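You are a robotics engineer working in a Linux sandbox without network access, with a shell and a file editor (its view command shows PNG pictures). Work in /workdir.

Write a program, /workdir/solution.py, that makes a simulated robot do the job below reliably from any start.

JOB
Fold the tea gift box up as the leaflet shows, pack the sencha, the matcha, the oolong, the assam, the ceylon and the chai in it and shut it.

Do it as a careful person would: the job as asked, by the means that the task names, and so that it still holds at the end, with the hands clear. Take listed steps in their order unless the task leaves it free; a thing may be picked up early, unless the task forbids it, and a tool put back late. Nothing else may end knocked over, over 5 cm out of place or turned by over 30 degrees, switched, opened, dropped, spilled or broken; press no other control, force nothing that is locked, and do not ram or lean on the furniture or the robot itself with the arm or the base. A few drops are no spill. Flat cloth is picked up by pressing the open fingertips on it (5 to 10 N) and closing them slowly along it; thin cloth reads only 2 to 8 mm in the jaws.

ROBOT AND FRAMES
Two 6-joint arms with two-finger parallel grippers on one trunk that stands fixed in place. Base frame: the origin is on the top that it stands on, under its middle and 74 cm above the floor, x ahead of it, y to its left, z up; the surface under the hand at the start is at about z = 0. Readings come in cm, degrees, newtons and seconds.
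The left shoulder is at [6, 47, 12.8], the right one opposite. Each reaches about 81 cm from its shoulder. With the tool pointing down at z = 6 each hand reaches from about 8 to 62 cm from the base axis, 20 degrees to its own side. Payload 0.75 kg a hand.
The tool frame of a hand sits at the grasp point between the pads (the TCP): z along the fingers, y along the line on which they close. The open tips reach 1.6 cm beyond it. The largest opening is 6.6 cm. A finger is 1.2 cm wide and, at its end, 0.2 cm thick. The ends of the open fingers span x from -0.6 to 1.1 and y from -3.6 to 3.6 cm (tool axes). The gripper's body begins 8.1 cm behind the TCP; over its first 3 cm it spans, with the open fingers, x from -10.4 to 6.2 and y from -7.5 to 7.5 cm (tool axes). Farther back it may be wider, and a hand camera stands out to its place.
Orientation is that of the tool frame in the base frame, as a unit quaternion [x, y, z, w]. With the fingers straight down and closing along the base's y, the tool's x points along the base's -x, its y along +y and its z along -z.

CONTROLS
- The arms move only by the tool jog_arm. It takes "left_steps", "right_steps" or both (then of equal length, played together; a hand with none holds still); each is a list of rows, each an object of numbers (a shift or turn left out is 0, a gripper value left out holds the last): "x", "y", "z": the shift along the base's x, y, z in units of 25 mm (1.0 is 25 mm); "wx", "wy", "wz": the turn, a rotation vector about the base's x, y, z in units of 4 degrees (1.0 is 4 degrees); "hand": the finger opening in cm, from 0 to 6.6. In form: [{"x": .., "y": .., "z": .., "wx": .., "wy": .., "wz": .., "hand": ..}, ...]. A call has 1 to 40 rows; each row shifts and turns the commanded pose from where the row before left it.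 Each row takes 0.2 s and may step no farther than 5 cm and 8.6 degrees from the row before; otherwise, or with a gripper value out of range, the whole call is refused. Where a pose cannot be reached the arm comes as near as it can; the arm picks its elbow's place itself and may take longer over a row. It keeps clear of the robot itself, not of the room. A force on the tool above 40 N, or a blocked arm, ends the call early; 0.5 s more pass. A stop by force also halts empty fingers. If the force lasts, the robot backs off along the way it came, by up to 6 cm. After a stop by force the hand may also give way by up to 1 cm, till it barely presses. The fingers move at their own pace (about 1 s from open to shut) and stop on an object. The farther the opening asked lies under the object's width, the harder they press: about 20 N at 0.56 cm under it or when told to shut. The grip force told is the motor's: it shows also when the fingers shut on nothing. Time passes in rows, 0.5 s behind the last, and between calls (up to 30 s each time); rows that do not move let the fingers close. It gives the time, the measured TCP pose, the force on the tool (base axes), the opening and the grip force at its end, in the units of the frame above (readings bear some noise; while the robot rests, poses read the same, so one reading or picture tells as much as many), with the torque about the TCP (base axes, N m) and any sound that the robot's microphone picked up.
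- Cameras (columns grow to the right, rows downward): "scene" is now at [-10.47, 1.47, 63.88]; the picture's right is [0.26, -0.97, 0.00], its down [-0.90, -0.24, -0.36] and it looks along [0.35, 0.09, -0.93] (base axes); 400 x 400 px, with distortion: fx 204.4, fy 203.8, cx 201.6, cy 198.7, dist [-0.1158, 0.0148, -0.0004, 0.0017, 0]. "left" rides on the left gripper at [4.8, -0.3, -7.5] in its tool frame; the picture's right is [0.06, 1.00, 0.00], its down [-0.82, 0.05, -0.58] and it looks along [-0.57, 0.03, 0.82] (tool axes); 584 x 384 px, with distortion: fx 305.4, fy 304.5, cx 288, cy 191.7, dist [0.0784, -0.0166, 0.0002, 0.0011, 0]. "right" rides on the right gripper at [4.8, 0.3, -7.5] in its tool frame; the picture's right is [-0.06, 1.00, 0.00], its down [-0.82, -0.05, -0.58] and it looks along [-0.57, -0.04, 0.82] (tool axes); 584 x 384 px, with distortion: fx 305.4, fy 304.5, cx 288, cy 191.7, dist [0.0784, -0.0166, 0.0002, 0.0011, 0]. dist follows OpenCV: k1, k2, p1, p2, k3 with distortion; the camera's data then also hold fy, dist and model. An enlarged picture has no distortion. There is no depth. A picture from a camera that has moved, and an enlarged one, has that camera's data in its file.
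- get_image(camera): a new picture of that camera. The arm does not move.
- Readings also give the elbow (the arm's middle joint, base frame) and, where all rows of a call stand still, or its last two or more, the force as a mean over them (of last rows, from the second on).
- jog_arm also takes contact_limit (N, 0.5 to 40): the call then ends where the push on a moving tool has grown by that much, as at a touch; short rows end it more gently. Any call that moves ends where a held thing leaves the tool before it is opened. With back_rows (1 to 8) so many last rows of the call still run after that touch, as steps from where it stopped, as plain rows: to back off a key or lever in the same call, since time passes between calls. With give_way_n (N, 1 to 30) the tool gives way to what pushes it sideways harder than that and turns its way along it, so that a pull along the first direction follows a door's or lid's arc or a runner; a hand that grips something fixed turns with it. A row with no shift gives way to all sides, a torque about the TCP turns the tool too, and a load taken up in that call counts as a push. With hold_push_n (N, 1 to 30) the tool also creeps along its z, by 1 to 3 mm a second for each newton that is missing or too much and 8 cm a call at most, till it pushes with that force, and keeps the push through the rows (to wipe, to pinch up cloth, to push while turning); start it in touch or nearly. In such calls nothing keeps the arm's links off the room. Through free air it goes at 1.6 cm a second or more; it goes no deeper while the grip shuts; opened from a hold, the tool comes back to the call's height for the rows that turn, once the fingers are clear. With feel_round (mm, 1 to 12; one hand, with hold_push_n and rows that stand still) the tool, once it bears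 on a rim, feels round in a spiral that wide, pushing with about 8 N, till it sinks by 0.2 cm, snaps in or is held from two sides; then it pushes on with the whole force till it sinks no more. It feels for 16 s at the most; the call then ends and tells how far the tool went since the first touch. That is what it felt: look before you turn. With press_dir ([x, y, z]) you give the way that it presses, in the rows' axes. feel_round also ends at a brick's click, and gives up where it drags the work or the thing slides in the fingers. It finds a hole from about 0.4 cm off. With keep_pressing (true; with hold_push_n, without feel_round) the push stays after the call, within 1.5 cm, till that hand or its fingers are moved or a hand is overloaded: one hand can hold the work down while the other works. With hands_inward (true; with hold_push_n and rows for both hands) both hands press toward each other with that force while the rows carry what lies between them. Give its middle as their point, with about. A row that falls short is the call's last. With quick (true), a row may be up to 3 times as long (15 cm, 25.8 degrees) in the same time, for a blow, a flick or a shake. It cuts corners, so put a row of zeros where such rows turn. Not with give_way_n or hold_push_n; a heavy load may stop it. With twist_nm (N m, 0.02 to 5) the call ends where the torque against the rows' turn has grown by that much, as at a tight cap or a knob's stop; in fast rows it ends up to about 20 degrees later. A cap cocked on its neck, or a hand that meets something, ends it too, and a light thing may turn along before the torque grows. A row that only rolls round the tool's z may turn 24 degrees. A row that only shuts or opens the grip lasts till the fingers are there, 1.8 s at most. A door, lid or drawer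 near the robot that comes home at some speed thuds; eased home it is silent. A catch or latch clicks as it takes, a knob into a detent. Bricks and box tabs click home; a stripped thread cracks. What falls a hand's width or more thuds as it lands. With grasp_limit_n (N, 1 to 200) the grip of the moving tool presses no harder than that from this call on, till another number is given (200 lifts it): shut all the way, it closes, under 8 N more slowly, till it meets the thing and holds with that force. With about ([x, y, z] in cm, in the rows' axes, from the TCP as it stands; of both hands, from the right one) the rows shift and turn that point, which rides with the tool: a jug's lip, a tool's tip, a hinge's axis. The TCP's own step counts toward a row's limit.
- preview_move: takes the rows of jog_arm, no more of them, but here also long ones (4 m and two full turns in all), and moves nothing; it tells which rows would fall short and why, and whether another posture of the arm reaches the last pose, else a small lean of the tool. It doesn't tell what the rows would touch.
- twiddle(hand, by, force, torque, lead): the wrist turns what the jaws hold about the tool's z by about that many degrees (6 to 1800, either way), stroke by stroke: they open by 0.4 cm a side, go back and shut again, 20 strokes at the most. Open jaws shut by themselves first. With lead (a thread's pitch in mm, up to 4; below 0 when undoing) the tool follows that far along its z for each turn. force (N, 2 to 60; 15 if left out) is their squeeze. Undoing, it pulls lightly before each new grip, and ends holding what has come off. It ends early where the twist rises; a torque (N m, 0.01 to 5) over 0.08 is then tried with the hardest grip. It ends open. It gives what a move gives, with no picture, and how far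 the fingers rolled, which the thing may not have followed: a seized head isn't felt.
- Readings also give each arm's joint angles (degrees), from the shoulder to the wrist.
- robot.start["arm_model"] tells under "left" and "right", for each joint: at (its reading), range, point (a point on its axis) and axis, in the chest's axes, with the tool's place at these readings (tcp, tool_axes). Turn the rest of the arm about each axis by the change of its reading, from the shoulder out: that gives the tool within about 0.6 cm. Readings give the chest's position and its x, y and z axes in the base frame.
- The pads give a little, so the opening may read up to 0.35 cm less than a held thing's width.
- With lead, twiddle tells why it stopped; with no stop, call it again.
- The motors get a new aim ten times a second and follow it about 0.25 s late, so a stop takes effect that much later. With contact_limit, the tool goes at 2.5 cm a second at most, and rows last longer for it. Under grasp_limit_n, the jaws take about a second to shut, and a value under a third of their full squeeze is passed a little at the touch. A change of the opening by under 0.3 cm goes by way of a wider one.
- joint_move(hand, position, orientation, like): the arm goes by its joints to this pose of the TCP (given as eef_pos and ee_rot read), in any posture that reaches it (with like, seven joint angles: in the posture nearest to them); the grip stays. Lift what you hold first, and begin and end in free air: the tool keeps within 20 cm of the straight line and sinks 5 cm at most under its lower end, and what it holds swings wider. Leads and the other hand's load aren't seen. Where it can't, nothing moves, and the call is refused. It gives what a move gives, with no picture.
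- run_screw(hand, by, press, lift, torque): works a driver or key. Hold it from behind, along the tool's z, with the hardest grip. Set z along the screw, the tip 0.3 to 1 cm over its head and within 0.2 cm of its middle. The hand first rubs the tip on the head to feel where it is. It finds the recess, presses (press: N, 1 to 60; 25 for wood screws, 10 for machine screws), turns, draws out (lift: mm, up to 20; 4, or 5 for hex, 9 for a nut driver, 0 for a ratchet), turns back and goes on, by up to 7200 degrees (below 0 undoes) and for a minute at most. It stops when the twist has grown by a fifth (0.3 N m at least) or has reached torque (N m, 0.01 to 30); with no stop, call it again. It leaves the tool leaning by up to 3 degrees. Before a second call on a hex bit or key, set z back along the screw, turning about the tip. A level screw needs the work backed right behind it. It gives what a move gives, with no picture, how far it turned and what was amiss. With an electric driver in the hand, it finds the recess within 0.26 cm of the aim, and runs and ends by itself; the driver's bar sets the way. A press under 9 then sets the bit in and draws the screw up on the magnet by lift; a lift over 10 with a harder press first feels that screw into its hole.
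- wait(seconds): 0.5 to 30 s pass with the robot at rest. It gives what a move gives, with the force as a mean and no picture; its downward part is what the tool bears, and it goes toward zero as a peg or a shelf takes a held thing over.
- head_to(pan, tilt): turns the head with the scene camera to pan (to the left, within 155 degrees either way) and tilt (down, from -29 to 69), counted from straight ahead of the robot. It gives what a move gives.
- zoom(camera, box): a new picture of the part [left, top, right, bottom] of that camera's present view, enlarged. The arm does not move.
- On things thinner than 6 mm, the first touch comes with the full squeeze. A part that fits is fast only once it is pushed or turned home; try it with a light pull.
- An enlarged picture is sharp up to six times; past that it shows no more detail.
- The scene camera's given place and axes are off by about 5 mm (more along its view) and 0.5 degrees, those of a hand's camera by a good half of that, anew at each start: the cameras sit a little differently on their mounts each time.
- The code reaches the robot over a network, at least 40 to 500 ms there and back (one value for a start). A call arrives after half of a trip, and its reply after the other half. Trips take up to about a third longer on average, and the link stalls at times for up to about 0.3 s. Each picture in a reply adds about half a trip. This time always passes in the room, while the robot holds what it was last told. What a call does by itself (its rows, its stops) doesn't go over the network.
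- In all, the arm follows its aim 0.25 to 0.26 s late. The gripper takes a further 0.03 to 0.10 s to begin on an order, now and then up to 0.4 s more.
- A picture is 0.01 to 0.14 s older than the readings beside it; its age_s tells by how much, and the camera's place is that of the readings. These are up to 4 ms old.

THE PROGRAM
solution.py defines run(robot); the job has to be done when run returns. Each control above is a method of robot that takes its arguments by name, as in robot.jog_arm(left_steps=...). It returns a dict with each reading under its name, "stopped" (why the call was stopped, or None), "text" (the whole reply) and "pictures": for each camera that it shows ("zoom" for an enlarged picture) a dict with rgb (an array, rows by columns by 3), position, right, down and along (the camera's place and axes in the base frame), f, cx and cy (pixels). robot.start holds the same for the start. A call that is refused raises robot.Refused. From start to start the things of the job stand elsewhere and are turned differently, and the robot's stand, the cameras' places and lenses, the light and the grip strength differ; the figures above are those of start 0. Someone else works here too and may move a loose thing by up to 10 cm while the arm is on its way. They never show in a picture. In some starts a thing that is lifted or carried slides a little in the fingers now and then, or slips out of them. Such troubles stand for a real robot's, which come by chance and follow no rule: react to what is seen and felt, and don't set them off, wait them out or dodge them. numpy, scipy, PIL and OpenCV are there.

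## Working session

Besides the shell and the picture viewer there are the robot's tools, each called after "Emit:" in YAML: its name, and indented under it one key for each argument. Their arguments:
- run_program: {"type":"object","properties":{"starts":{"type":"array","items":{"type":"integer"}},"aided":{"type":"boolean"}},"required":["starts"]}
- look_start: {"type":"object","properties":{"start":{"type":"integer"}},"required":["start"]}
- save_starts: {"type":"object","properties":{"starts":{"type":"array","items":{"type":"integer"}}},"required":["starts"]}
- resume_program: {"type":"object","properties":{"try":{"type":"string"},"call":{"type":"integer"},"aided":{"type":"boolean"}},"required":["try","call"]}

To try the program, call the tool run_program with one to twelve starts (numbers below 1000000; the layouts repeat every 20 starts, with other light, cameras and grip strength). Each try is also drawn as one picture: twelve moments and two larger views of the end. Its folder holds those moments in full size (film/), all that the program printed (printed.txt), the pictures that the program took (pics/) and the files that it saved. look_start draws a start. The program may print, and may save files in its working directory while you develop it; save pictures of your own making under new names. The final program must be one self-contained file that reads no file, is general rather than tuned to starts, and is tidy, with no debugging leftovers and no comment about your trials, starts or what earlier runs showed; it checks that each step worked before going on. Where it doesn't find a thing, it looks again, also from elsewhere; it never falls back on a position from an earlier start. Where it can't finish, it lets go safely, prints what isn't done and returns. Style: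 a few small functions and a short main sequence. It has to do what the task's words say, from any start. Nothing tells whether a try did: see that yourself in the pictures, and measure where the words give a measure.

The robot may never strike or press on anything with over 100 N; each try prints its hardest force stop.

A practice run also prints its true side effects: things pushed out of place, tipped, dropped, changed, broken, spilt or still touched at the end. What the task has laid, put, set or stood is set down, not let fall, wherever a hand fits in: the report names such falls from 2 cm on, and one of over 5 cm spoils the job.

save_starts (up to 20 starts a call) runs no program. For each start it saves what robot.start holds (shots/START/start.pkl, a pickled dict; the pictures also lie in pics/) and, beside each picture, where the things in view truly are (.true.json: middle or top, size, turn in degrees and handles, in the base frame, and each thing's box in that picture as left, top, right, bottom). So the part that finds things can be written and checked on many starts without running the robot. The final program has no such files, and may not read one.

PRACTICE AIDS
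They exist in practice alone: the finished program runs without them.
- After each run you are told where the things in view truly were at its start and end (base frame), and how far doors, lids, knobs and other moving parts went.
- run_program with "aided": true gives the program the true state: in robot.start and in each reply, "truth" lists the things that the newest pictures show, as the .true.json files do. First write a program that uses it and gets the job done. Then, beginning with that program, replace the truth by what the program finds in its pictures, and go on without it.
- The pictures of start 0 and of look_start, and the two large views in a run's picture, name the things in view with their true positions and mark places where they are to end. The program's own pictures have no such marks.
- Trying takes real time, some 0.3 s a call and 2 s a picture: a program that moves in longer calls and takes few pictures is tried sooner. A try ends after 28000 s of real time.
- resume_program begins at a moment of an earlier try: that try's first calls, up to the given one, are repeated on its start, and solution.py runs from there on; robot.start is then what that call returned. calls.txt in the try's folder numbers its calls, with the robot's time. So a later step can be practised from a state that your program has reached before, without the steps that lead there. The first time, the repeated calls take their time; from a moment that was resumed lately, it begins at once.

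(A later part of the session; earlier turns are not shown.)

Emit:
run_program:
  starts: [112,122,123,124,125,126,127,128,129,130,132,133]
  aided: true

```text
start 112: the program ran to its end; ended at 648 s after 304 calls; force stops 0; side effects: none; picture: runs/083_start112/film.png
truly, at the start (base frame, cm): tea gift box middle [16.9, 8.3, 0.2], turned -96.0 degrees; sencha middle [6.3, 29.7, 1.0], turned -136.0 degrees; tea gift box inside top [17.0, 8.3, 0.3], turned -96.0 degrees; matcha middle [6.0, -10.7, 1.0], turned -81.0 degrees; oolong middle [14.6, 30.6, 1.0], turned -64.0 degrees; assam middle [14.4, -9.8, 1.0], turned -93.0 degrees; ceylon middle [20.7, 26.5, 1.0], turned -86.0 degrees; chai middle [22.0, -12.4, 1.0], turned -82.0 degrees; tea gift box right back ear middle [24.5, -3.0, 0.2], turned to 0.0 degrees (shut 90.0, open 0.0); tea gift box right lid wing middle [33.3, -3.0, 0.2], turned to 0.0 degrees (shut 90.0, open 0.0); tea gift box back wall middle [25.7, 7.3, 0.2], turned to 0.0 degrees (shut 90.0, open 0.0); tea gift box lid middle [34.1, 6.3, 0.2], turned to 0.0 degrees (shut 90.0, open 0.0); orange t-shirt middle [41.0, 52.3, 2.2], its own corners (two of the hem, then the upper outer ends) [[38.7, 57.3, 0.3], [41.6, 51.9, 0.2], [34.8, 49.1, 0.1], [52.5, 56.7, 0.2]], the middle of its top edge [44.5, 47.8, 0.2], 22% lying open; tea gift box right side middle [15.7, -2.1, 0.2], turned to -0.0 degrees (shut 90.0, open 0.0); tea gift box lid flap middle [42.0, 5.4, 0.2], turned to -0.1 degrees (shut 90.0, open 0.0); box leaflet middle [52.8, 4.2, 13.4], turned -96.0 degrees
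truly, at the end (base frame, cm): tea gift box middle [14.4, 9.9, 0.2], turned -95.0 degrees; tea gift box inside top [14.6, 9.9, 0.3], turned -95.0 degrees; tea gift box left side middle [15.1, 18.0, 2.4], turned to 89.6 degrees (shut 90.0, open 0.0); tea gift box left lid wing middle [15.5, 17.4, 2.7], turned to 95.6 degrees (shut 90.0, open 0.0); orange t-shirt middle [41.0, 52.3, 2.2], its own corners (two of the hem, then the upper outer ends) [[38.7, 57.3, 0.3], [41.6, 51.9, 0.2], [34.8, 49.1, 0.1], [52.5, 56.7, 0.2]], the middle of its top edge [44.5, 47.8, 0.2], 22% lying open; tea gift box back wall middle [21.1, 9.3, 2.4], turned to 87.8 degrees (shut 90.0, open 0.0); tea gift box lid middle [15.1, 9.9, 4.4], turned to 94.8 degrees (shut 90.0, open 0.0); tea gift box wall top middle [8.1, 10.5, 4.7], turned to 87.5 degrees (shut 90.0, open 0.0); tea gift box right back ear middle [20.2, 3.8, 2.4], turned to 90.2 degrees (shut 90.0, open 0.0); tea gift box right side middle [13.7, 1.8, 2.4], turned to 89.6 degrees (shut 90.0, open 0.0); tea gift box lid flap middle [8.9, 10.4, 2.3], turned to 84.9 degrees (shut 90.0, open 0.0); tea gift box inner wall middle [8.4, 10.4, 2.5], turned to 91.6 degrees (shut 90.0, open 0.0); tea gift box right lid wing middle [14.2, 2.4, 2.7], turned to 97.8 degrees (shut 90.0, open 0.0); tea gift box front wall middle [7.7, 10.5, 2.4], turned to 89.3 degrees (shut 90.0, open 0.0); teal shorts middle [16.4, 70.5, 1.8], its own corners (two of the hem, then the upper outer ends) [[10.8, 71.4, 0.1], [20.5, 72.1, 0.1], [27.8, 71.3, 0.2], [20.8, 67.9, 0.1]], the middle of its top edge [28.2, 65.2, 0.6], 41% lying open; box leaflet middle [52.9, 5.1, 13.3], turned -99.0 degrees
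truly, parts that move: tea gift box right back ear turns from 90 (shut) to 0 (open) degrees: 0 at the start, -16.5 to 95.7 on the way, 90.2 at the end; tea gift box right lid wing turns from 90 (shut) to 0 (open) degrees: 0 at the start, 0 to 172 on the way, 97.8 at the end; tea gift box back wall turns from 90 (shut) to 0 (open) degrees: 0 at the start, -2.5 to 90.6 on the way, 87.8 at the end; tea gift box lid turns from 90 (shut) to 0 (open) degrees: 0 at the start, -0.6 to 94.8 on the way, 94.8 at the end; tea gift box right side turns from 90 (shut) to 0 (open) degrees: -0 at the start, -0 to 142.1 on the way, 89.6 at the end; tea gift box lid flap turns from 90 (shut) to 0 (open) degrees: -0.1 at the start, -0.6 to 109.5 on the way, 84.9 at the end; tea gift box left side turns from 90 (shut) to 0 (open) degrees: -0 at the start, -0 to 148 on the way, 89.6 at the end; tea gift box left front ear turns from 90 (shut) to 0 (open) degrees: -0 at the start, -32.9 to 114.4 on the way, 89.6 at the end

start 122: the program ran to its end; ended at 521 s after 215 calls; force stops 3, the hardest at 40 N; side effects: none; picture: runs/083_start122/film.png
truly, at the start (base frame, cm): tea gift box middle [16.7, 5.4, 0.2], turned -91.0 degrees; sencha middle [5.3, 26.4, 1.0], turned -97.0 degrees; tea gift box inside top [16.8, 5.4, 0.3], turned -91.0 degrees; matcha middle [4.4, -10.5, 1.0], turned -111.0 degrees; oolong middle [12.0, 27.4, 1.0], turned -90.0 degrees; assam middle [10.9, -14.1, 1.0], turned -83.0 degrees; ceylon middle [23.8, 27.2, 1.0], turned -76.0 degrees; chai middle [21.9, -13.2, 1.0], turned -77.0 degrees; orange t-shirt middle [41.0, 52.3, 2.2], its own corners (two of the hem, then the upper outer ends) [[38.7, 57.3, 0.3], [41.6,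 51.9, 0.2], [34.8, 49.1, 0.1], [52.5, 56.7, 0.2]], the middle of its top edge [44.5, 47.8, 0.2], 22% lying open; tea gift box left back ear middle [25.8, 15.6, 0.2], turned to 0.0 degrees (shut 90.0, open 0.0); tea gift box left lid wing middle [34.5, 14.4, 0.2], turned to 0.0 degrees (shut 90.0, open 0.0); tea gift box left side middle [16.9, 15.8, 0.2], turned to -0.0 degrees (shut 90.0, open 0.0); tea gift box left front ear middle [7.7, 16.0, 0.2], turned to -0.0 degrees (shut 90.0, open 0.0); tea gift box lid middle [34.0, 5.0, 0.2], turned to 0.0 degrees (shut 90.0, open 0.0); box leaflet middle [52.8, 4.6, 13.4], turned -91.0 degrees; tea gift box back wall middle [25.6, 5.2, 0.2], turned to 0.0 degrees (shut 90.0, open 0.0)
truly, at the end (base frame, cm): tea gift box middle [10.9, 13.2, 0.2], turned -89.0 degrees; sencha middle [7.3, 31.4, 1.0], turned -108.0 degrees; tea gift box inside top [11.1, 13.2, 0.3], turned -89.0 degrees; matcha middle [3.8, -13.8, 1.0], turned -115.0 degrees; oolong middle [12.5, 29.0, 1.0], turned -92.0 degrees; assam middle [11.7, -16.5, 1.0], turned -81.0 degrees; ceylon middle [23.8, 27.2, 1.0], turned -76.0 degrees; chai middle [21.9, -13.3, 1.0], turned -77.0 degrees; tea gift box left lid wing middle [28.0, 22.9, 3.1], turned to 1.4 degrees (shut 90.0, open 0.0); tea gift box left back ear middle [17.1, 19.0, 2.4], turned to 92.7 degrees (shut 90.0, open 0.0); tea gift box left side middle [10.8, 21.4, 2.4], turned to 89.0 degrees (shut 90.0, open 0.0); tea gift box lid middle [27.9, 13.5, 3.0], turned to 0.0 degrees (shut 90.0, open 0.0); tea gift box lid flap middle [34.1, 13.6, 6.5], turned to 64.0 degrees (shut 90.0, open 0.0); tea gift box back wall middle [19.8, 13.4, 0.8], turned to 15.6 degrees (shut 90.0, open 0.0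); orange t-shirt middle [41.0, 52.3, 2.2], its own corners (two of the hem, then the upper outer ends) [[38.7, 57.3, 0.3], [41.6, 51.9, 0.2], [34.8, 49.1, 0.1], [52.5, 56.7, 0.2]], the middle of its top edge [44.5, 47.8, 0.2], 22% lying open; tea gift box right lid wing middle [28.0, 4.4, 4.0], turned to 34.0 degrees (shut 90.0, open 0.0)
truly, parts that move: tea gift box left back ear turns from 90 (shut) to 0 (open) degrees: 0 at the start, -24.6 to 129.2 on the way, 92.7 at the end; tea gift box left lid wing turns from 90 (shut) to 0 (open) degrees: 0 at the start, 0 to 1.5 on the way, 1.4 at the end; tea gift box left side turns from 90 (shut) to 0 (open) degrees: -0 at the start, -0 to 144 on the way, 89 at the end; tea gift box left front ear turns from 90 (shut) to 0 (open) degrees: -0 at the start, -37.1 to 115.5 on the way, 89.6 at the end; tea gift box lid turns from 90 (shut) to 0 (open) degrees: 0 at the start, -0.3 to 8.5 on the way, 0 at the end; tea gift box back wall turns from 90 (shut) to 0 (open) degrees: 0 at the start, -2 to 38.1 on the way, 15.6 at the end; tea gift box right side turns from 90 (shut) to 0 (open) degrees: -0 at the start, -0.1 to 141.9 on the way, 89 at the end; tea gift box right front ear turns from 90 (shut) to 0 (open) degrees: -0 at the start, -16 to 104.5 on the way, 89.6 at the end

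start 123: the program ran to its end; ended at 685 s after 289 calls; force stops 0; side effects: none; picture: runs/083_start123/film.png
truly, at the start (base frame, cm): tea gift box middle [16.7, 10.5, 0.2], turned -98.0 degrees; sencha middle [2.3, 25.8, 1.0], turned -123.0 degrees; tea gift box inside top [16.9, 10.5, 0.3], turned -98.0 degrees; matcha middle [7.5, -11.5, 1.0], turned -82.0 degrees; oolong middle [14.7, 29.8, 1.0], turned -76.0 degrees; assam middle [13.6, -12.5, 1.0], turned -77.0 degrees; ceylon middle [22.4, 29.1, 1.0], turned -108.0 degrees; chai middle [23.2, -11.6, 1.0], turned -100.0 degrees; orange t-shirt middle [41.0, 52.3, 2.2], its own corners (two of the hem, then the upper outer ends) [[38.7, 57.3, 0.3], [41.6, 51.9, 0.2], [34.8, 49.1, 0.1], [52.5, 56.7, 0.2]], the middle of its top edge [44.5, 47.8, 0.2], 22% lying open; teal shorts middle [16.4, 70.5, 1.8], its own corners (two of the hem, then the upper outer ends) [[10.8, 71.4, 0.1], [20.5, 72.1, 0.1], [27.8, 71.3, 0.2], [20.8, 67.9, 0.1]], the middle of its top edge [28.2, 65.2, 0.6], 41% lying open; tea gift box left back ear middle [27.0, 19.6, 0.2], turned to 0.0 degrees (shut 90.0, open 0.0); tea gift box left lid wing middle [35.5, 17.3, 0.2], turned to 0.0 degrees (shut 90.0, open 0.0); tea gift box left side middle [18.2, 20.8, 0.2], turned to -0.0 degrees (shut 90.0, open 0.0); tea gift box left front ear middle [9.1, 22.1, 0.2], turned to -0.0 degrees (shut 90.0, open 0.0)
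truly, at the end (base frame, cm): tea gift box middle [14.0, 10.4, 0.2], turned -94.0 degrees; tea gift box inside top [14.1, 10.4, 0.3], turned -94.0 degrees; tea gift box left side middle [14.5, 18.5, 2.4], turned to 89.6 degrees (shut 90.0, open 0.0); tea gift box left lid wing middle [15.0, 17.8, 2.8], turned to 97.7 degrees (shut 90.0, open 0.0); orange t-shirt middle [41.0, 52.3, 2.2], its own corners (two of the hem, then the upper outer ends) [[38.7, 57.3, 0.3], [41.6, 51.9, 0.2], [34.8, 49.1, 0.1], [52.5, 56.7, 0.2]], the middle of its top edge [44.5, 47.8, 0.2], 22% lying open; tea gift box back wall middle [20.7, 9.9, 2.4], turned to 87.4 degrees (shut 90.0, open 0.0); tea gift box lid middle [14.7, 10.3, 4.4], turned to 94.7 degrees (shut 90.0, open 0.0); tea gift box wall top middle [7.6, 10.8, 4.7], turned to 85.9 degrees (shut 90.0, open 0.0); tea gift box lid flap middle [8.5, 10.8, 2.4], turned to 84.9 degrees (shut 90.0, open 0.0); tea gift box right back ear middle [19.9, 4.3, 2.4], turned to 89.7 degrees (shut 90.0, open 0.0); tea gift box right side middle [13.4, 2.2, 2.4], turned to 89.6 degrees (shut 90.0, open 0.0); tea gift box inner wall middle [8.0, 10.8, 2.5], turned to 93.2 degrees (shut 90.0, open 0.0); tea gift box right lid wing middle [13.9, 2.9, 2.8], turned to 98.2 degrees (shut 90.0, open 0.0); tea gift box front wall middle [7.3, 10.8, 2.4], turned to 89.4 degrees (shut 90.0, open 0.0); teal shorts middle [16.4, 70.5, 1.8], its own corners (two of the hem, then the upper outer ends) [[10.8, 71.4, 0.1], [20.5, 72.1, 0.1], [27.8, 71.3, 0.2], [20.8, 67.9, 0.1]], the middle of its top edge [28.2, 65.2, 0.6], 41% lying open; box leaflet middle [53.5, 6.7, 13.3], turned -97.0 degrees
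truly, parts that move: tea gift box left back ear turns from 90 (shut) to 0 (open) degrees: 0 at the start, -27.9 to 90.8 on the way, 89.6 at the end; tea gift box left lid wing turns from 90 (shut) to 0 (open) degrees: 0 at the start, 0 to 172 on the way, 97.7 at the end; tea gift box left side turns from 90 (shut) to 0 (open) degrees: -0 at the start, -0 to 146.8 on the way, 89.6 at the end; tea gift box left front ear turns from 90 (shut) to 0 (open) degrees: -0 at the start, -27.9 to 115 on the way, 89.6 at the end; tea gift box right side turns from 90 (shut) to 0 (open) degrees: -0 at the start, -0 to 141.9 on the way, 89.6 at the end; tea gift box right front ear turns from 90 (shut) to 0 (open) degrees: -0 at the start, -15.9 to 104 on the way, 89.6 at the end; tea gift box right back ear turns from 90 (shut) to 0 (open) degrees: 0 at the start, -15.9 to 94.3 on the way, 89.7 at the end; tea gift box front wall turns from 90 (shut) to 0 (open) degrees: -0 at the start, -0 to 90.5 on the way, 89.4 at the end

start 124: the program ran to its end; ended at 675 s after 288 calls; force stops 0; side effects: none; picture: runs/083_start124/film.png
truly, at the start (base frame, cm): tea gift box middle [17.0, 12.6, 0.2], turned -99.0 degrees; sencha middle [3.3, 30.6, 1.0], turned -120.0 degrees; tea gift box inside top [17.2, 12.6, 0.3], turned -99.0 degrees; matcha middle [4.3, -11.2, 1.0], turned -93.0 degrees; oolong middle [14.0, 30.2, 1.0], turned -107.0 degrees; assam middle [11.0, -11.3, 1.0], turned -81.0 degrees; ceylon middle [22.3, 29.3, 1.0], turned -107.0 degrees; chai middle [19.3, -9.5, 1.0], turned -67.0 degrees; orange t-shirt middle [41.0, 52.3, 2.2], its own corners (two of the hem, then the upper outer ends) [[38.7, 57.3, 0.3], [41.6, 51.9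, 0.2], [34.8, 49.1, 0.1], [52.5, 56.7, 0.2]], the middle of its top edge [44.5, 47.8, 0.2], 22% lying open; teal shorts middle [16.4, 70.5, 1.8], its own corners (two of the hem, then the upper outer ends) [[10.8, 71.4, 0.1], [20.5, 72.1, 0.1], [27.8, 71.3, 0.2], [20.8, 67.9, 0.1]], the middle of its top edge [28.2, 65.2, 0.6], 41% lying open; tea gift box left back ear middle [27.4, 21.5, 0.2], turned to 0.0 degrees (shut 90.0, open 0.0); tea gift box left side middle [18.7, 22.9, 0.2], turned to -0.0 degrees (shut 90.0, open 0.0); tea gift box left lid wing middle [35.9, 19.1, 0.2], turned to 0.0 degrees (shut 90.0, open 0.0); tea gift box left front ear middle [9.6, 24.4, 0.2], turned to -0.0 degrees (shut 90.0, open 0.0); tea gift box back wall middle [25.8, 11.2, 0.2], turned to 0.0 degrees (shut 90.0, open 0.0); tea gift box lid middle [34.1, 9.8, 0.2], turned to 0.0 degrees (shut 90.0, open 0.0)
truly, at the end (base frame, cm): tea gift box middle [12.9, 10.5, 0.2], turned -99.0 degrees; tea gift box inside top [13.1, 10.4, 0.3], turned -99.0 degrees; tea gift box left side middle [14.1, 18.5, 2.4], turned to 89.7 degrees (shut 90.0, open 0.0); tea gift box left lid wing middle [14.5, 17.8, 2.8], turned to 97.9 degrees (shut 90.0, open 0.0); orange t-shirt middle [41.0, 52.3, 2.2], its own corners (two of the hem, then the upper outer ends) [[38.7, 57.3, 0.3], [41.6, 51.9, 0.2], [34.8, 49.1, 0.1], [52.5, 56.7, 0.2]], the middle of its top edge [44.5, 47.8, 0.2], 22% lying open; tea gift box back wall middle [19.6, 9.4, 2.4], turned to 87.4 degrees (shut 90.0, open 0.0); tea gift box lid middle [13.6, 10.4, 4.4], turned to 94.5 degrees (shut 90.0, open 0.0); tea gift box wall top middle [6.6, 11.4, 4.7], turned to 86.7 degrees (shut 90.0, open 0.0); tea gift box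 lid flap middle [7.4, 11.3, 2.4], turned to 85.1 degrees (shut 90.0, open 0.0); tea gift box inner wall middle [7.0, 11.4, 2.5], turned to 92.4 degrees (shut 90.0, open 0.0); tea gift box front wall middle [6.3, 11.5, 2.4], turned to 89.4 degrees (shut 90.0, open 0.0); tea gift box right back ear middle [18.3, 4.0, 2.4], turned to 89.9 degrees (shut 90.0, open 0.0); tea gift box right side middle [11.7, 2.4, 2.4], turned to 89.7 degrees (shut 90.0, open 0.0); tea gift box right lid wing middle [12.2, 3.0, 2.8], turned to 98.1 degrees (shut 90.0, open 0.0); box leaflet middle [52.9, 9.1, 13.3], turned -101.0 degrees; teal shorts middle [16.4, 70.5, 1.8], its own corners (two of the hem, then the upper outer ends) [[10.8, 71.4, 0.1], [20.5, 72.1, 0.1], [27.8, 71.3, 0.2], [20.8, 67.9, 0.1]], the middle of its top edge [28.2, 65.2, 0.6], 41% lying open
truly, parts that move: tea gift box left back ear turns from 90 (shut) to 0 (open) degrees: 0 at the start, -29.7 to 94.5 on the way, 90 at the end; tea gift box left side turns from 90 (shut) to 0 (open) degrees: -0 at the start, -0 to 147.2 on the way, 89.7 at the end; tea gift box left lid wing turns from 90 (shut) to 0 (open) degrees: 0 at the start, 0 to 172 on the way, 97.9 at the end; tea gift box left front ear turns from 90 (shut) to 0 (open) degrees: -0 at the start, -29.6 to 115.4 on the way, 89.6 at the end; tea gift box back wall turns from 90 (shut) to 0 (open) degrees: 0 at the start, -2.9 to 90.6 on the way, 87.4 at the end; tea gift box lid turns from 90 (shut) to 0 (open) degrees: 0 at the start, -0.5 to 94.5 on the way, 94.5 at the end; tea gift box right side turns from 90 (shut) to 0 (open) degrees: -0 at the start, -0 to 143.6 on the way, 89.7 at the end; tea gift box right front ear turns from 90 (shut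) to 0 (open) degrees: -0 at the start, -20.5 to 116.3 on the way, 89.6 at the end

start 125: the program ran to its end; ended at 673 s after 303 calls; force stops 0; side effects: none; picture: runs/083_start125/film.png
truly, at the start (base frame, cm): tea gift box middle [16.5, 7.5, 0.2], turned -92.0 degrees; sencha middle [4.4, 29.5, 1.0], turned -81.0 degrees; tea gift box inside top [16.7, 7.5, 0.3], turned -92.0 degrees; matcha middle [6.1, -16.0, 1.0], turned -83.0 degrees; oolong middle [11.8, 29.3, 1.0], turned -83.0 degrees; assam middle [13.6, -16.3, 1.0], turned -69.0 degrees; ceylon middle [22.0, 29.3, 1.0], turned -86.0 degrees; chai middle [24.0, -9.5, 1.0], turned -85.0 degrees; tea gift box right back ear middle [25.0, -3.2, 0.2], turned to 0.0 degrees (shut 90.0, open 0.0); tea gift box right lid wing middle [33.7, -2.5, 0.2], turned to 0.0 degrees (shut 90.0, open 0.0); tea gift box back wall middle [25.4, 7.1, 0.2], turned to 0.0 degrees (shut 90.0, open 0.0); tea gift box lid middle [33.8, 6.8, 0.2], turned to 0.0 degrees (shut 90.0, open 0.0); tea gift box right side middle [16.1, -2.9, 0.2], turned to -0.0 degrees (shut 90.0, open 0.0); tea gift box lid flap middle [41.7, 6.6, 0.2], turned to -0.1 degrees (shut 90.0, open 0.0); tea gift box left lid wing middle [34.4, 16.2, 0.2], turned to 0.0 degrees (shut 90.0, open 0.0); box leaflet middle [52.6, 6.2, 13.4], turned -92.0 degrees
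truly, at the end (base frame, cm): tea gift box middle [12.2, 9.2, 0.2], turned -94.0 degrees; tea gift box inside top [12.4, 9.2, 0.3], turned -94.0 degrees; tea gift box left back ear middle [18.9, 14.4, 2.4], turned to 89.5 degrees (shut 90.0, open 0.0); tea gift box left side middle [12.8, 17.3, 2.4], turned to 89.1 degrees (shut 90.0, open 0.0); tea gift box left lid wing middle [13.2, 16.7, 3.0], turned to 95.8 degrees (shut 90.0, open 0.0); orange t-shirt middle [41.0, 52.3, 2.2], its own corners (two of the hem, then the upper outer ends) [[38.7, 57.3, 0.3], [41.6, 51.9, 0.2], [34.8, 49.1, 0.1], [52.5, 56.7, 0.2]], the middle of its top edge [44.5, 47.8, 0.2], 22% lying open; tea gift box back wall middle [19.0, 8.7, 2.4], turned to 87.2 degrees (shut 90.0, open 0.0); tea gift box lid middle [12.9, 9.1, 4.7], turned to 92.7 degrees (shut 90.0, open 0.0); tea gift box right back ear middle [18.2, 3.1, 2.4], turned to 89.5 degrees (shut 90.0, open 0.0); tea gift box right side middle [11.7, 1.0, 2.4], turned to 89.1 degrees (shut 90.0, open 0.0); tea gift box right lid wing middle [12.2, 1.7, 3.0], turned to 97.6 degrees (shut 90.0, open 0.0); tea gift box wall top middle [5.9, 9.6, 4.7], turned to 82.6 degrees (shut 90.0, open 0.0); tea gift box lid flap middle [6.7, 9.6, 2.8], turned to 86.8 degrees (shut 90.0, open 0.0); tea gift box inner wall middle [6.3, 9.6, 2.5], turned to 96.4 degrees (shut 90.0, open 0.0); tea gift box front wall middle [5.6, 9.6, 2.4], turned to 89.4 degrees (shut 90.0, open 0.0); box leaflet middle [51.5, 7.9, 13.3], turned -96.0 degrees
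truly, parts that move: tea gift box right back ear turns from 90 (shut) to 0 (open) degrees: 0 at the start, -26.1 to 94.1 on the way, 89.5 at the end; tea gift box right lid wing turns from 90 (shut) to 0 (open) degrees: 0 at the start, 0 to 172 on the way, 97.6 at the end; tea gift box back wall turns from 90 (shut) to 0 (open) degrees: 0 at the start, -3.8 to 90.6 on the way, 87.2 at the end; tea gift box lid turns from 90 (shut) to 0 (open) degrees: 0 at the start, -0.6 to 92.7 on the way, 92.7 at the end; tea gift box right side turns from 90 (shut) to 0 (open) degrees: -0 at the start, -0 to 145.6 on the way, 89.1 at the end; tea gift box lid flap turns from 90 (shut) to 0 (open) degrees: -0.1 at the start, -0.1 to 114.4 on the way, 86.8 at the end; tea gift box left lid wing turns from 90 (shut) to 0 (open) degrees: 0 at the start, 0 to 170.3 on the way, 95.8 at the end; tea gift box left side turns from 90 (shut) to 0 (open) degrees: -0 at the start, -0 to 146 on the way, 89.1 at the end

start 126: the program ran to its end; ended at 449 s after 174 calls; force stops 0; side effects: none; picture: runs/083_start126/film.png
truly, at the start (base frame, cm): tea gift box middle [16.9, 10.7, 0.2], turned -95.0 degrees; sencha middle [3.0, 26.8, 1.0], turned -63.0 degrees; tea gift box inside top [17.1, 10.7, 0.3], turned -95.0 degrees; matcha middle [3.5, -14.9, 1.0], turned -103.0 degrees; oolong middle [11.7, 28.1, 1.0], turned -81.0 degrees; assam middle [12.5, -12.1, 1.0], turned -74.0 degrees; ceylon middle [19.5, 28.7, 1.0], turned -100.0 degrees; chai middle [23.7, -11.3, 1.0], turned -108.0 degrees; tea gift box right back ear middle [24.8, -0.4, 0.2], turned to 0.0 degrees (shut 90.0, open 0.0); tea gift box right lid wing middle [33.6, -0.2, 0.2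], turned to 0.0 degrees (shut 90.0, open 0.0); tea gift box back wall middle [25.8, 9.9, 0.2], turned to 0.0 degrees (shut 90.0, open 0.0); tea gift box lid middle [34.2, 9.2, 0.2], turned to 0.0 degrees (shut 90.0, open 0.0); tea gift box right side middle [16.0, 0.3, 0.2], turned to -0.0 degrees (shut 90.0, open 0.0); tea gift box lid flap middle [42.1, 8.5, 0.2], turned to -0.1 degrees (shut 90.0, open 0.0); box leaflet middle [52.9, 7.5, 13.4], turned -95.0 degrees; tea gift box left lid wing middle [35.3, 18.5, 0.2], turned to 0.0 degrees (shut 90.0, open 0.0)
truly, at the end (base frame, cm): tea gift box middle [11.5, 11.8, 0.2], turned -88.0 degrees; sencha middle [3.6, 29.7, 1.0], turned -57.0 degrees; tea gift box inside top [11.7, 11.8, 0.3], turned -88.0 degrees; matcha middle [3.5, -14.9, 1.0], turned -103.0 degrees; oolong middle [11.8, 28.5, 1.0], turned -83.0 degrees; assam middle [12.5, -12.1, 1.0], turned -74.0 degrees; ceylon middle [19.5, 28.7, 1.0], turned -100.0 degrees; chai middle [23.7, -11.3, 1.0], turned -108.0 degrees; tea gift box left lid wing middle [28.4, 21.7, 3.2], turned to 1.4 degrees (shut 90.0, open 0.0); tea gift box left back ear middle [17.5, 17.7, 2.4], turned to 92.3 degrees (shut 90.0, open 0.0); tea gift box left side middle [11.3, 20.0, 2.4], turned to 89.2 degrees (shut 90.0, open 0.0); tea gift box lid middle [28.4, 12.3, 3.1], turned to 0.0 degrees (shut 90.0, open 0.0); tea gift box lid flap middle [34.6, 12.5, 6.5], turned to 65.0 degrees (shut 90.0, open 0.0); tea gift box back wall middle [20.3, 12.1, 0.8], turned to 15.8 degrees (shut 90.0, open 0.0); orange t-shirt middle [41.0, 52.3, 2.2], its own corners (two of the hem, then the upper outer ends) [[38.7, 57.3, 0.3], [41.6, 51.9, 0.2], [34.8, 49.1, 0.1], [52.5,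 56.7, 0.2]], the middle of its top edge [44.5, 47.8, 0.2], 22% lying open; tea gift box right lid wing middle [28.6, 3.5, 4.3], turned to 47.1 degrees (shut 90.0, open 0.0)
truly, parts that move: tea gift box right back ear turns from 90 (shut) to 0 (open) degrees: 0 at the start, -22.9 to 94.2 on the way, 92.6 at the end; tea gift box right lid wing turns from 90 (shut) to 0 (open) degrees: 0 at the start, 0 to 60.8 on the way, 47.1 at the end; tea gift box back wall turns from 90 (shut) to 0 (open) degrees: 0 at the start, -2.9 to 37.7 on the way, 15.8 at the end; tea gift box lid turns from 90 (shut) to 0 (open) degrees: 0 at the start, -0.2 to 8.8 on the way, 0 at the end; tea gift box right side turns from 90 (shut) to 0 (open) degrees: -0 at the start, -0 to 144.5 on the way, 89.2 at the end; tea gift box lid flap turns from 90 (shut) to 0 (open) degrees: -0.1 at the start, -0.1 to 116.1 on the way, 65 at the end; tea gift box left lid wing turns from 90 (shut) to 0 (open) degrees: 0 at the start, 0 to 1.4 on the way, 1.4 at the end; tea gift box left side turns from 90 (shut) to 0 (open) degrees: -0 at the start, -0 to 146.3 on the way, 89.2 at the end

start 127: the program ran to its end; ended at 589 s after 285 calls; force stops 0; side effects: none; picture: runs/083_start127/film.png
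truly, at the start (base frame, cm): tea gift box middle [16.6, 5.7, 0.2], turned -84.0 degrees; sencha middle [3.4, 27.6, 1.0], turned -98.0 degrees; tea gift box inside top [16.8, 5.7, 0.3], turned -84.0 degrees; matcha middle [5.9, -13.3, 1.0], turned -79.0 degrees; oolong middle [10.5, 30.5, 1.0], turned -99.0 degrees; assam middle [14.9, -16.3, 1.0], turned -77.0 degrees; ceylon middle [24.3, 29.9, 1.0], turned -110.0 degrees; chai middle [23.1, -14.2, 1.0], turned -89.0 degrees; tea gift box left lid wing middle [33.1, 16.9, 0.2], turned to 0.0 degrees (shut 90.0, open 0.0); tea gift box left back ear middle [24.3, 17.0, 0.2], turned to 0.0 degrees (shut 90.0, open 0.0); orange t-shirt middle [41.0, 52.3, 2.2], its own corners (two of the hem, then the upper outer ends) [[38.7, 57.3, 0.3], [41.6, 51.9, 0.2], [34.8, 49.1, 0.1], [52.5, 56.7, 0.2]], the middle of its top edge [44.5, 47.8, 0.2], 22% lying open; box leaflet middle [52.6, 9.5, 13.4], turned -84.0 degrees; tea gift box left side middle [15.5, 16.0, 0.2], turned to -0.0 degrees (shut 90.0, open 0.0); tea gift box lid middle [33.9, 7.5, 0.2], turned to 0.0 degrees (shut 90.0, open 0.0); tea gift box lid flap middle [41.8, 8.3, 0.2], turned to -0.1 degrees (shut 90.0, open 0.0); tea gift box back wall middle [25.5, 6.6, 0.2], turned to 0.0 degrees (shut 90.0, open 0.0)
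truly, at the end (base frame, cm): tea gift box middle [12.8, 9.4, 0.2], turned -94.0 degrees; tea gift box inside top [13.0, 9.4, 0.3], turned -94.0 degrees; tea gift box left side middle [13.4, 17.6, 2.4], turned to 89.6 degrees (shut 90.0, open 0.0); tea gift box left lid wing middle [13.8, 16.9, 2.8], turned to 97.5 degrees (shut 90.0, open 0.0); tea gift box left back ear middle [19.5, 14.5, 2.4], turned to 90.2 degrees (shut 90.0, open 0.0); orange t-shirt middle [41.0, 52.3, 2.2], its own corners (two of the hem, then the upper outer ends) [[38.7, 57.3, 0.3], [41.6, 51.9, 0.2], [34.8, 49.1, 0.1], [52.5, 56.7, 0.2]], the middle of its top edge [44.5, 47.8, 0.2], 22% lying open; tea gift box back wall middle [19.5, 8.9, 2.4], turned to 87.4 degrees (shut 90.0, open 0.0); tea gift box lid middle [13.5, 9.4, 4.5], turned to 93.9 degrees (shut 90.0, open 0.0); tea gift box wall top middle [6.5, 9.9, 4.7], turned to 85.4 degrees (shut 90.0, open 0.0); tea gift box lid flap middle [7.3, 9.9, 2.6], turned to 85.8 degrees (shut 90.0, open 0.0); tea gift box right back ear middle [18.7, 3.3, 2.4], turned to 90.1 degrees (shut 90.0, open 0.0); tea gift box inner wall middle [6.8, 9.9, 2.5], turned to 93.6 degrees (shut 90.0, open 0.0); tea gift box right side middle [12.2, 1.3, 2.4], turned to 89.6 degrees (shut 90.0, open 0.0); tea gift box right lid wing middle [12.7, 1.9, 2.9], turned to 97.9 degrees (shut 90.0, open 0.0); tea gift box front wall middle [6.1, 9.9, 2.4], turned to 89.4 degrees (shut 90.0, open 0.0); box leaflet middle [51.1, 10.3, 13.3], turned -87.0 degrees
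truly, parts that move: tea gift box left lid wing turns from 90 (shut) to 0 (open) degrees: 0 at the start, 0 to 172 on the way, 97.5 at the end; tea gift box left back ear turns from 90 (shut) to 0 (open) degrees: 0 at the start, -28.5 to 94.3 on the way, 90.2 at the end; tea gift box left side turns from 90 (shut) to 0 (open) degrees: -0 at the start, -0 to 146.9 on the way, 89.6 at the end; tea gift box lid turns from 90 (shut) to 0 (open) degrees: 0 at the start, -0.7 to 93.9 on the way, 93.9 at the end; tea gift box lid flap turns from 90 (shut) to 0 (open) degrees: -0.1 at the start, -0.1 to 124.7 on the way, 85.8 at the end; tea gift box back wall turns from 90 (shut) to 0 (open) degrees: 0 at the start, -2 to 90.6 on the way, 87.4 at the end; tea gift box right side turns from 90 (shut) to 0 (open) degrees: -0 at the start, -0 to 141.9 on the way, 89.6 at the end; tea gift box right front ear turns from 90 (shut) to 0 (open) degrees: -0 at the start, -15.9 to 104.5 on the way, 89.6 at the end

start 128: the program ran to its end; ended at 622 s after 281 calls; force stops 0; side effects: none; picture: runs/083_start128/film.png
truly, at the start (base frame, cm): tea gift box middle [17.1, 5.5, 0.2], turned -86.0 degrees; sencha middle [2.6, 26.2, 1.0], turned -108.0 degrees; tea gift box inside top [17.2, 5.5, 0.3], turned -86.0 degrees; matcha middle [3.7, -11.7, 1.0], turned -113.0 degrees; oolong middle [10.8, 28.7, 1.0], turned -96.0 degrees; assam middle [14.5, -12.0, 1.0], turned -71.0 degrees; ceylon middle [19.0, 29.8, 1.0], turned -54.0 degrees; chai middle [21.1, -15.9, 1.0], turned -88.0 degrees; orange t-shirt middle [41.0, 52.3, 2.2], its own corners (two of the hem, then the upper outer ends) [[38.7, 57.3, 0.3], [41.6, 51.9, 0.2], [34.8, 49.1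, 0.1], [52.5, 56.7, 0.2]], the middle of its top edge [44.5, 47.8, 0.2], 22% lying open; tea gift box left lid wing middle [33.9, 16.2, 0.2], turned to 0.0 degrees (shut 90.0, open 0.0); tea gift box left back ear middle [25.1, 16.5, 0.2], turned to 0.0 degrees (shut 90.0, open 0.0); box leaflet middle [53.1, 8.2, 13.4], turned -86.0 degrees; teal shorts middle [16.4, 70.5, 1.8], its own corners (two of the hem, then the upper outer ends) [[10.8, 71.4, 0.1], [20.5, 72.1, 0.1], [27.8, 71.3, 0.2], [20.8, 67.9, 0.1]], the middle of its top edge [28.2, 65.2, 0.6], 41% lying open; tea gift box left side middle [16.3, 15.9, 0.2], turned to -0.0 degrees (shut 90.0, open 0.0); tea gift box lid flap middle [42.3, 7.4, 0.2], turned to -0.1 degrees (shut 90.0, open 0.0); tea gift box lid middle [34.3, 6.8, 0.2], turned to 0.0 degrees (shut 90.0, open 0.0)
truly, at the end (base frame, cm): tea gift box middle [12.6, 9.3, 0.2], turned -97.0 degrees; tea gift box inside top [12.7, 9.2, 0.3], turned -97.0 degrees; tea gift box left side middle [13.6, 17.3, 2.4], turned to 89.7 degrees (shut 90.0, open 0.0); tea gift box left lid wing middle [14.0, 16.7, 2.7], turned to 94.6 degrees (shut 90.0, open 0.0); orange t-shirt middle [41.0, 52.3, 2.2], its own corners (two of the hem, then the upper outer ends) [[38.7, 57.3, 0.3], [41.6, 51.9, 0.2], [34.8, 49.1, 0.1], [52.5, 56.7, 0.2]], the middle of its top edge [44.5, 47.8, 0.2], 22% lying open; tea gift box back wall middle [19.3, 8.4, 2.4], turned to 87.4 degrees (shut 90.0, open 0.0); tea gift box lid middle [13.2, 9.2, 4.3], turned to 95.4 degrees (shut 90.0, open 0.0); tea gift box right back ear middle [18.1, 2.9, 2.4], turned to 89.7 degrees (shut 90.0, open 0.0); tea gift box right side middle [11.5, 1.2, 2.4], turned to 89.7 degrees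 (shut 90.0, open 0.0); tea gift box right lid wing middle [12.1, 1.8, 2.7], turned to 97.7 degrees (shut 90.0, open 0.0); tea gift box wall top middle [6.2, 10.1, 4.7], turned to 86.4 degrees (shut 90.0, open 0.0); tea gift box lid flap middle [7.1, 9.9, 2.2], turned to 84.2 degrees (shut 90.0, open 0.0); tea gift box inner wall middle [6.6, 10.0, 2.5], turned to 92.6 degrees (shut 90.0, open 0.0); tea gift box front wall middle [5.9, 10.1, 2.4], turned to 89.4 degrees (shut 90.0, open 0.0); box leaflet middle [52.0, 8.6, 13.3], turned -89.0 degrees; teal shorts middle [16.4, 70.5, 1.8], its own corners (two of the hem, then the upper outer ends) [[10.8, 71.4, 0.1], [20.5, 72.1, 0.1], [27.8, 71.3, 0.2], [20.8, 67.9, 0.1]], the middle of its top edge [28.2, 65.2, 0.6], 41% lying open
truly, parts that move: tea gift box left lid wing turns from 90 (shut) to 0 (open) degrees: 0 at the start, 0 to 167.8 on the way, 94.6 at the end; tea gift box left back ear turns from 90 (shut) to 0 (open) degrees: 0 at the start, -27.9 to 94.1 on the way, 89.7 at the end; tea gift box left side turns from 90 (shut) to 0 (open) degrees: -0 at the start, -0 to 146.7 on the way, 89.7 at the end; tea gift box lid flap turns from 90 (shut) to 0 (open) degrees: -0.1 at the start, -0.1 to 116.5 on the way, 84.2 at the end; tea gift box lid turns from 90 (shut) to 0 (open) degrees: 0 at the start, -0.7 to 95.4 on the way, 95.4 at the end; tea gift box right side turns from 90 (shut) to 0 (open) degrees: -0 at the start, -0 to 140.9 on the way, 89.7 at the end; tea gift box right front ear turns from 90 (shut) to 0 (open) degrees: -0 at the start, -13.5 to 104.6 on the way, 89.6 at the end; tea gift box left front ear turns from 90 (shut) to 0 (open) degrees: -0 at the start, -27.9 to 114.7 on the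 way, 89.6 at the end

start 129: the program ran to its end; ended at 500 s after 206 calls; force stops 0; side effects: none; picture: runs/083_start129/film.png
truly, at the start (base frame, cm): tea gift box middle [16.4, 7.4, 0.2], turned -87.0 degrees; sencha middle [3.7, 28.0, 1.0], turned -62.0 degrees; tea gift box inside top [16.6, 7.4, 0.3], turned -87.0 degrees; matcha middle [4.8, -10.9, 1.0], turned -66.0 degrees; oolong middle [12.0, 28.9, 1.0], turned -84.0 degrees; assam middle [11.6, -16.1, 1.0], turned -84.0 degrees; ceylon middle [19.9, 25.7, 1.0], turned -79.0 degrees; chai middle [24.8, -14.8, 1.0], turned -73.0 degrees; tea gift box right back ear middle [25.9, -2.5, 0.2], turned to 0.0 degrees (shut 90.0, open 0.0); tea gift box right lid wing middle [34.5, -1.0, 0.2], turned to 0.0 degrees (shut 90.0, open 0.0); tea gift box back wall middle [25.3, 7.9, 0.2], turned to 0.0 degrees (shut 90.0, open 0.0); tea gift box lid middle [33.7, 8.4, 0.2], turned to 0.0 degrees (shut 90.0, open 0.0); tea gift box right side middle [17.0, -3.0, 0.2], turned to -0.0 degrees (shut 90.0, open 0.0); tea gift box lid flap middle [41.6, 8.8, 0.2], turned to -0.1 degrees (shut 90.0, open 0.0); box leaflet middle [52.5, 9.5, 13.4], turned -87.0 degrees; orange t-shirt middle [41.0, 52.3, 2.2], its own corners (two of the hem, then the upper outer ends) [[38.7, 57.3, 0.3], [41.6, 51.9, 0.2], [34.8, 49.1, 0.1], [52.5, 56.7, 0.2]], the middle of its top edge [44.5, 47.8, 0.2], 22% lying open
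truly, at the end (base frame, cm): tea gift box middle [10.6, 11.6, 0.2], turned -87.0 degrees; sencha middle [3.7, 29.8, 1.0], turned -58.0 degrees; tea gift box inside top [10.7, 11.6, 0.3], turned -87.0 degrees; matcha middle [4.8, -10.9, 1.0], turned -66.0 degrees; oolong middle [17.6, 36.3, 1.0], turned -87.0 degrees; assam middle [11.6, -16.1, 1.0], turned -84.0 degrees; ceylon middle [19.9, 25.8, 1.0], turned -79.0 degrees; chai middle [24.8, -14.8, 1.0], turned -73.0 degrees; tea gift box left lid wing middle [27.1, 21.9, 3.3], turned to 1.2 degrees (shut 90.0, open 0.0); tea gift box left back ear middle [16.6, 17.6, 2.4], turned to 89.0 degrees (shut 90.0, open 0.0); tea gift box left side middle [10.1, 19.8, 2.4], turned to 89.0 degrees (shut 90.0, open 0.0); tea gift box lid flap middle [33.5, 12.9, 6.7], turned to 65.0 degrees (shut 90.0, open 0.0); tea gift box lid middle [27.4, 12.5, 3.2], turned to 0.1 degrees (shut 90.0, open 0.0); tea gift box back wall middle [19.4, 12.1, 0.8], turned to 16.5 degrees (shut 90.0, open 0.0); orange t-shirt middle [41.0, 52.3, 2.2], its own corners (two of the hem, then the upper outer ends) [[38.7, 57.3, 0.3], [41.6, 51.9, 0.2], [34.8, 49.1, 0.1], [52.5, 56.7, 0.2]], the middle of its top edge [44.5, 47.8, 0.2], 22% lying open; tea gift box right lid wing middle [27.9, 3.6, 4.3], turned to 40.2 degrees (shut 90.0, open 0.0)
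truly, parts that move: tea gift box right back ear turns from 90 (shut) to 0 (open) degrees: 0 at the start, -13.8 to 93.7 on the way, 92.8 at the end; tea gift box right lid wing turns from 90 (shut) to 0 (open) degrees: 0 at the start, 0 to 40.2 on the way, 40.2 at the end; tea gift box back wall turns from 90 (shut) to 0 (open) degrees: 0 at the start, -1.2 to 38.2 on the way, 16.5 at the end; tea gift box lid turns from 90 (shut) to 0 (open) degrees: 0 at the start, -0.4 to 9.3 on the way, 0.1 at the end; tea gift box right side turns from 90 (shut) to 0 (open) degrees: -0 at the start, -0 to 141.1 on the way, 89 at the end; tea gift box lid flap turns from 90 (shut) to 0 (open) degrees: -0.1 at the start, -0.1 to 116.5 on the way, 65 at the end; tea gift box left side turns from 90 (shut) to 0 (open) degrees: -0 at the start, -0 to 141.5 on the way, 89 at the end; tea gift box right front ear turns from 90 (shut) to 0 (open) degrees: -0 at the start, -13.8 to 104.4 on the way, 89.6 at the end

start 130: the program ran to its end; ended at 730 s after 280 calls; force stops 0; side effects: none; picture: runs/083_start130/film.png
truly, at the start (base frame, cm): tea gift box middle [16.5, 8.0, 0.2], turned -90.0 degrees; sencha middle [5.9, 25.7, 1.0], turned -73.0 degrees; tea gift box inside top [16.7, 8.0, 0.3], turned -90.0 degrees; matcha middle [2.5, -12.1, 1.0], turned -83.0 degrees; oolong middle [15.5, 25.8, 1.0], turned -90.0 degrees; assam middle [12.7, -16.4, 1.0], turned -68.0 degrees; ceylon middle [23.2, 29.3, 1.0], turned -72.0 degrees; chai middle [19.8, -10.7, 1.0], turned -57.0 degrees; tea gift box right back ear middle [25.4, -2.4, 0.2], turned to 0.0 degrees (shut 90.0, open 0.0); tea gift box right lid wing middle [34.1, -1.4, 0.2], turned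 to 0.0 degrees (shut 90.0, open 0.0); tea gift box back wall middle [25.5, 8.0, 0.2], turned to 0.0 degrees (shut 90.0, open 0.0); tea gift box lid middle [33.9, 8.0, 0.2], turned to 0.0 degrees (shut 90.0, open 0.0); tea gift box right side middle [16.5, -2.4, 0.2], turned to -0.0 degrees (shut 90.0, open 0.0); tea gift box lid flap middle [41.8, 8.0, 0.2], turned to -0.1 degrees (shut 90.0, open 0.0); tea gift box left lid wing middle [34.1, 17.4, 0.2], turned to 0.0 degrees (shut 90.0, open 0.0); box leaflet middle [52.7, 8.0, 13.4], turned -90.0 degrees
truly, at the end (base frame, cm): tea gift box middle [12.4, 9.4, 0.2], turned -96.0 degrees; tea gift box inside top [12.6, 9.4, 0.3], turned -96.0 degrees; tea gift box left side middle [13.2, 17.6, 2.4], turned to 89.7 degrees (shut 90.0, open 0.0); tea gift box left lid wing middle [13.6, 16.8, 2.7], turned to 97.6 degrees (shut 90.0, open 0.0); tea gift box left back ear middle [19.3, 14.4, 2.4], turned to 89.4 degrees (shut 90.0, open 0.0); orange t-shirt middle [41.0, 52.3, 2.2], its own corners (two of the hem, then the upper outer ends) [[38.7, 57.3, 0.3], [41.6, 51.9, 0.2], [34.8, 49.1, 0.1], [52.5, 56.7, 0.2]], the middle of its top edge [44.5, 47.8, 0.2], 22% lying open; tea gift box back wall middle [19.1, 8.8, 2.4], turned to 88.3 degrees (shut 90.0, open 0.0); tea gift box lid middle [13.1, 9.4, 4.3], turned to 94.8 degrees (shut 90.0, open 0.0); tea gift box right back ear middle [18.2, 3.2, 2.4], turned to 89.4 degrees (shut 90.0, open 0.0); tea gift box right side middle [11.6, 1.3, 2.4], turned to 89.7 degrees (shut 90.0, open 0.0); tea gift box right lid wing middle [12.1, 2.0, 2.7], turned to 98.4 degrees (shut 90.0, open 0.0); tea gift box wall top middle [6.1, 10.1, 4.7], turned to 86.9 degrees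 (shut 90.0, open 0.0); tea gift box lid flap middle [6.9, 10.0, 2.2], turned to 85.0 degrees (shut 90.0, open 0.0); tea gift box inner wall middle [6.5, 10.0, 2.5], turned to 92.2 degrees (shut 90.0, open 0.0); tea gift box front wall middle [5.8, 10.1, 2.4], turned to 89.4 degrees (shut 90.0, open 0.0); box leaflet middle [51.8, 8.9, 13.3], turned -92.0 degrees
truly, parts that move: tea gift box right back ear turns from 90 (shut) to 0 (open) degrees: 0 at the start, -23.9 to 95.5 on the way, 89.4 at the end; tea gift box right lid wing turns from 90 (shut) to 0 (open) degrees: 0 at the start, 0 to 172 on the way, 98.4 at the end; tea gift box back wall turns from 90 (shut) to 0 (open) degrees: 0 at the start, -4 to 90.6 on the way, 88.3 at the end; tea gift box lid turns from 90 (shut) to 0 (open) degrees: 0 at the start, -0.4 to 94.8 on the way, 94.8 at the end; tea gift box right side turns from 90 (shut) to 0 (open) degrees: -0 at the start, -0 to 144.8 on the way, 89.7 at the end; tea gift box lid flap turns from 90 (shut) to 0 (open) degrees: -0.1 at the start, -0.1 to 123.3 on the way, 85 at the end; tea gift box left lid wing turns from 90 (shut) to 0 (open) degrees: 0 at the start, 0 to 172 on the way, 97.6 at the end; tea gift box left side turns from 90 (shut) to 0 (open) degrees: -0 at the start, -0 to 150 on the way, 89.7 at the end

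start 132: the program ran to its end; ended at 700 s after 301 calls; force stops 0; side effects: none; picture: runs/083_start132/film.png
truly, at the start (base frame, cm): tea gift box middle [16.9, 8.3, 0.2], turned -96.0 degrees; sencha middle [6.3, 29.7, 1.0], turned -136.0 degrees; tea gift box inside top [17.0, 8.3, 0.3], turned -96.0 degrees; matcha middle [6.0, -10.7, 1.0], turned -81.0 degrees; oolong middle [14.6, 30.6, 1.0], turned -64.0 degrees; assam middle [14.4, -9.8, 1.0], turned -93.0 degrees; ceylon middle [20.7, 26.5, 1.0], turned -86.0 degrees; chai middle [22.0, -12.4, 1.0], turned -82.0 degrees; tea gift box right back ear middle [24.5, -3.0, 0.2], turned to 0.0 degrees (shut 90.0, open 0.0); tea gift box right lid wing middle [33.3, -3.0, 0.2], turned to 0.0 degrees (shut 90.0, open 0.0); tea gift box back wall middle [25.7, 7.3, 0.2], turned to 0.0 degrees (shut 90.0, open 0.0); tea gift box lid middle [34.1, 6.3, 0.2], turned to 0.0 degrees (shut 90.0, open 0.0); tea gift box right side middle [15.7, -2.1, 0.2], turned to -0.0 degrees (shut 90.0, open 0.0); tea gift box lid flap middle [42.0, 5.4, 0.2], turned to -0.1 degrees (shut 90.0, open 0.0); box leaflet middle [52.8, 4.2, 13.4], turned -96.0 degrees; orange t-shirt middle [41.0, 52.3, 2.2], its own corners (two of the hem, then the upper outer ends) [[38.7, 57.3, 0.3], [41.6, 51.9, 0.2], [34.8, 49.1, 0.1], [52.5, 56.7, 0.2]], the middle of its top edge [44.5, 47.8, 0.2], 22% lying open
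truly, at the end (base frame, cm): tea gift box middle [13.7, 8.2, 0.2], turned -92.0 degrees; tea gift box inside top [13.9, 8.1, 0.3], turned -92.0 degrees; tea gift box left side middle [14.1, 16.3, 2.4], turned to 89.6 degrees (shut 90.0, open 0.0); tea gift box left lid wing middle [14.5, 15.6, 2.8], turned to 97.9 degrees (shut 90.0, open 0.0); orange t-shirt middle [41.0, 52.3, 2.2], its own corners (two of the hem, then the upper outer ends) [[38.7, 57.3, 0.3], [41.6, 51.9, 0.2], [34.8, 49.1, 0.1], [52.5, 56.7, 0.2]], the middle of its top edge [44.5, 47.8, 0.2], 22% lying open; tea gift box back wall middle [20.5, 7.9, 2.4], turned to 87.4 degrees (shut 90.0, open 0.0); tea gift box lid middle [14.4, 8.1, 4.4], turned to 94.6 degrees (shut 90.0, open 0.0); tea gift box right side middle [13.4, 0.0, 2.4], turned to 89.6 degrees (shut 90.0, open 0.0); tea gift box right back ear middle [19.8, 2.3, 2.4], turned to 89.6 degrees (shut 90.0, open 0.0); tea gift box right lid wing middle [13.9, 0.7, 2.8], turned to 98.1 degrees (shut 90.0, open 0.0); tea gift box wall top middle [7.4, 8.4, 4.7], turned to 84.6 degrees (shut 90.0, open 0.0); tea gift box lid flap middle [8.2, 8.4, 2.4], turned to 85.0 degrees (shut 90.0, open 0.0); tea gift box inner wall middle [7.8, 8.4, 2.5], turned to 94.5 degrees (shut 90.0, open 0.0); tea gift box front wall middle [7.1, 8.4, 2.4], turned to 89.4 degrees (shut 90.0, open 0.0); box leaflet middle [52.7, 4.8, 13.3], turned -97.0 degrees; teal shorts middle [16.4, 70.5, 1.8], its own corners (two of the hem, then the upper outer ends) [[10.8, 71.4, 0.1], [20.5, 72.1, 0.1], [27.8, 71.3, 0.2], [20.8, 67.9, 0.1]], the middle of its top edge [28.2, 65.2, 0.6], 41% lying open
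truly, parts that move: tea gift box right back ear turns from 90 (shut) to 0 (open) degrees: 0 at the start, -18 to 93.2 on the way, 89.6 at the end; tea gift box right lid wing turns from 90 (shut) to 0 (open) degrees: 0 at the start, 0 to 172 on the way, 98.1 at the end; tea gift box back wall turns from 90 (shut) to 0 (open) degrees: 0 at the start, -3 to 90.6 on the way, 87.4 at the end; tea gift box lid turns from 90 (shut) to 0 (open) degrees: 0 at the start, -0.5 to 94.6 on the way, 94.6 at the end; tea gift box right side turns from 90 (shut) to 0 (open) degrees: -0 at the start, -0 to 142.7 on the way, 89.6 at the end; tea gift box lid flap turns from 90 (shut) to 0 (open) degrees: -0.1 at the start, -0.1 to 119.6 on the way, 85 at the end; tea gift box left side turns from 90 (shut) to 0 (open) degrees: -0 at the start, -0 to 146.8 on the way, 89.6 at the end; tea gift box left front ear turns from 90 (shut) to 0 (open) degrees: -0 at the start, -27.9 to 115.3 on the way, 89.6 at the end

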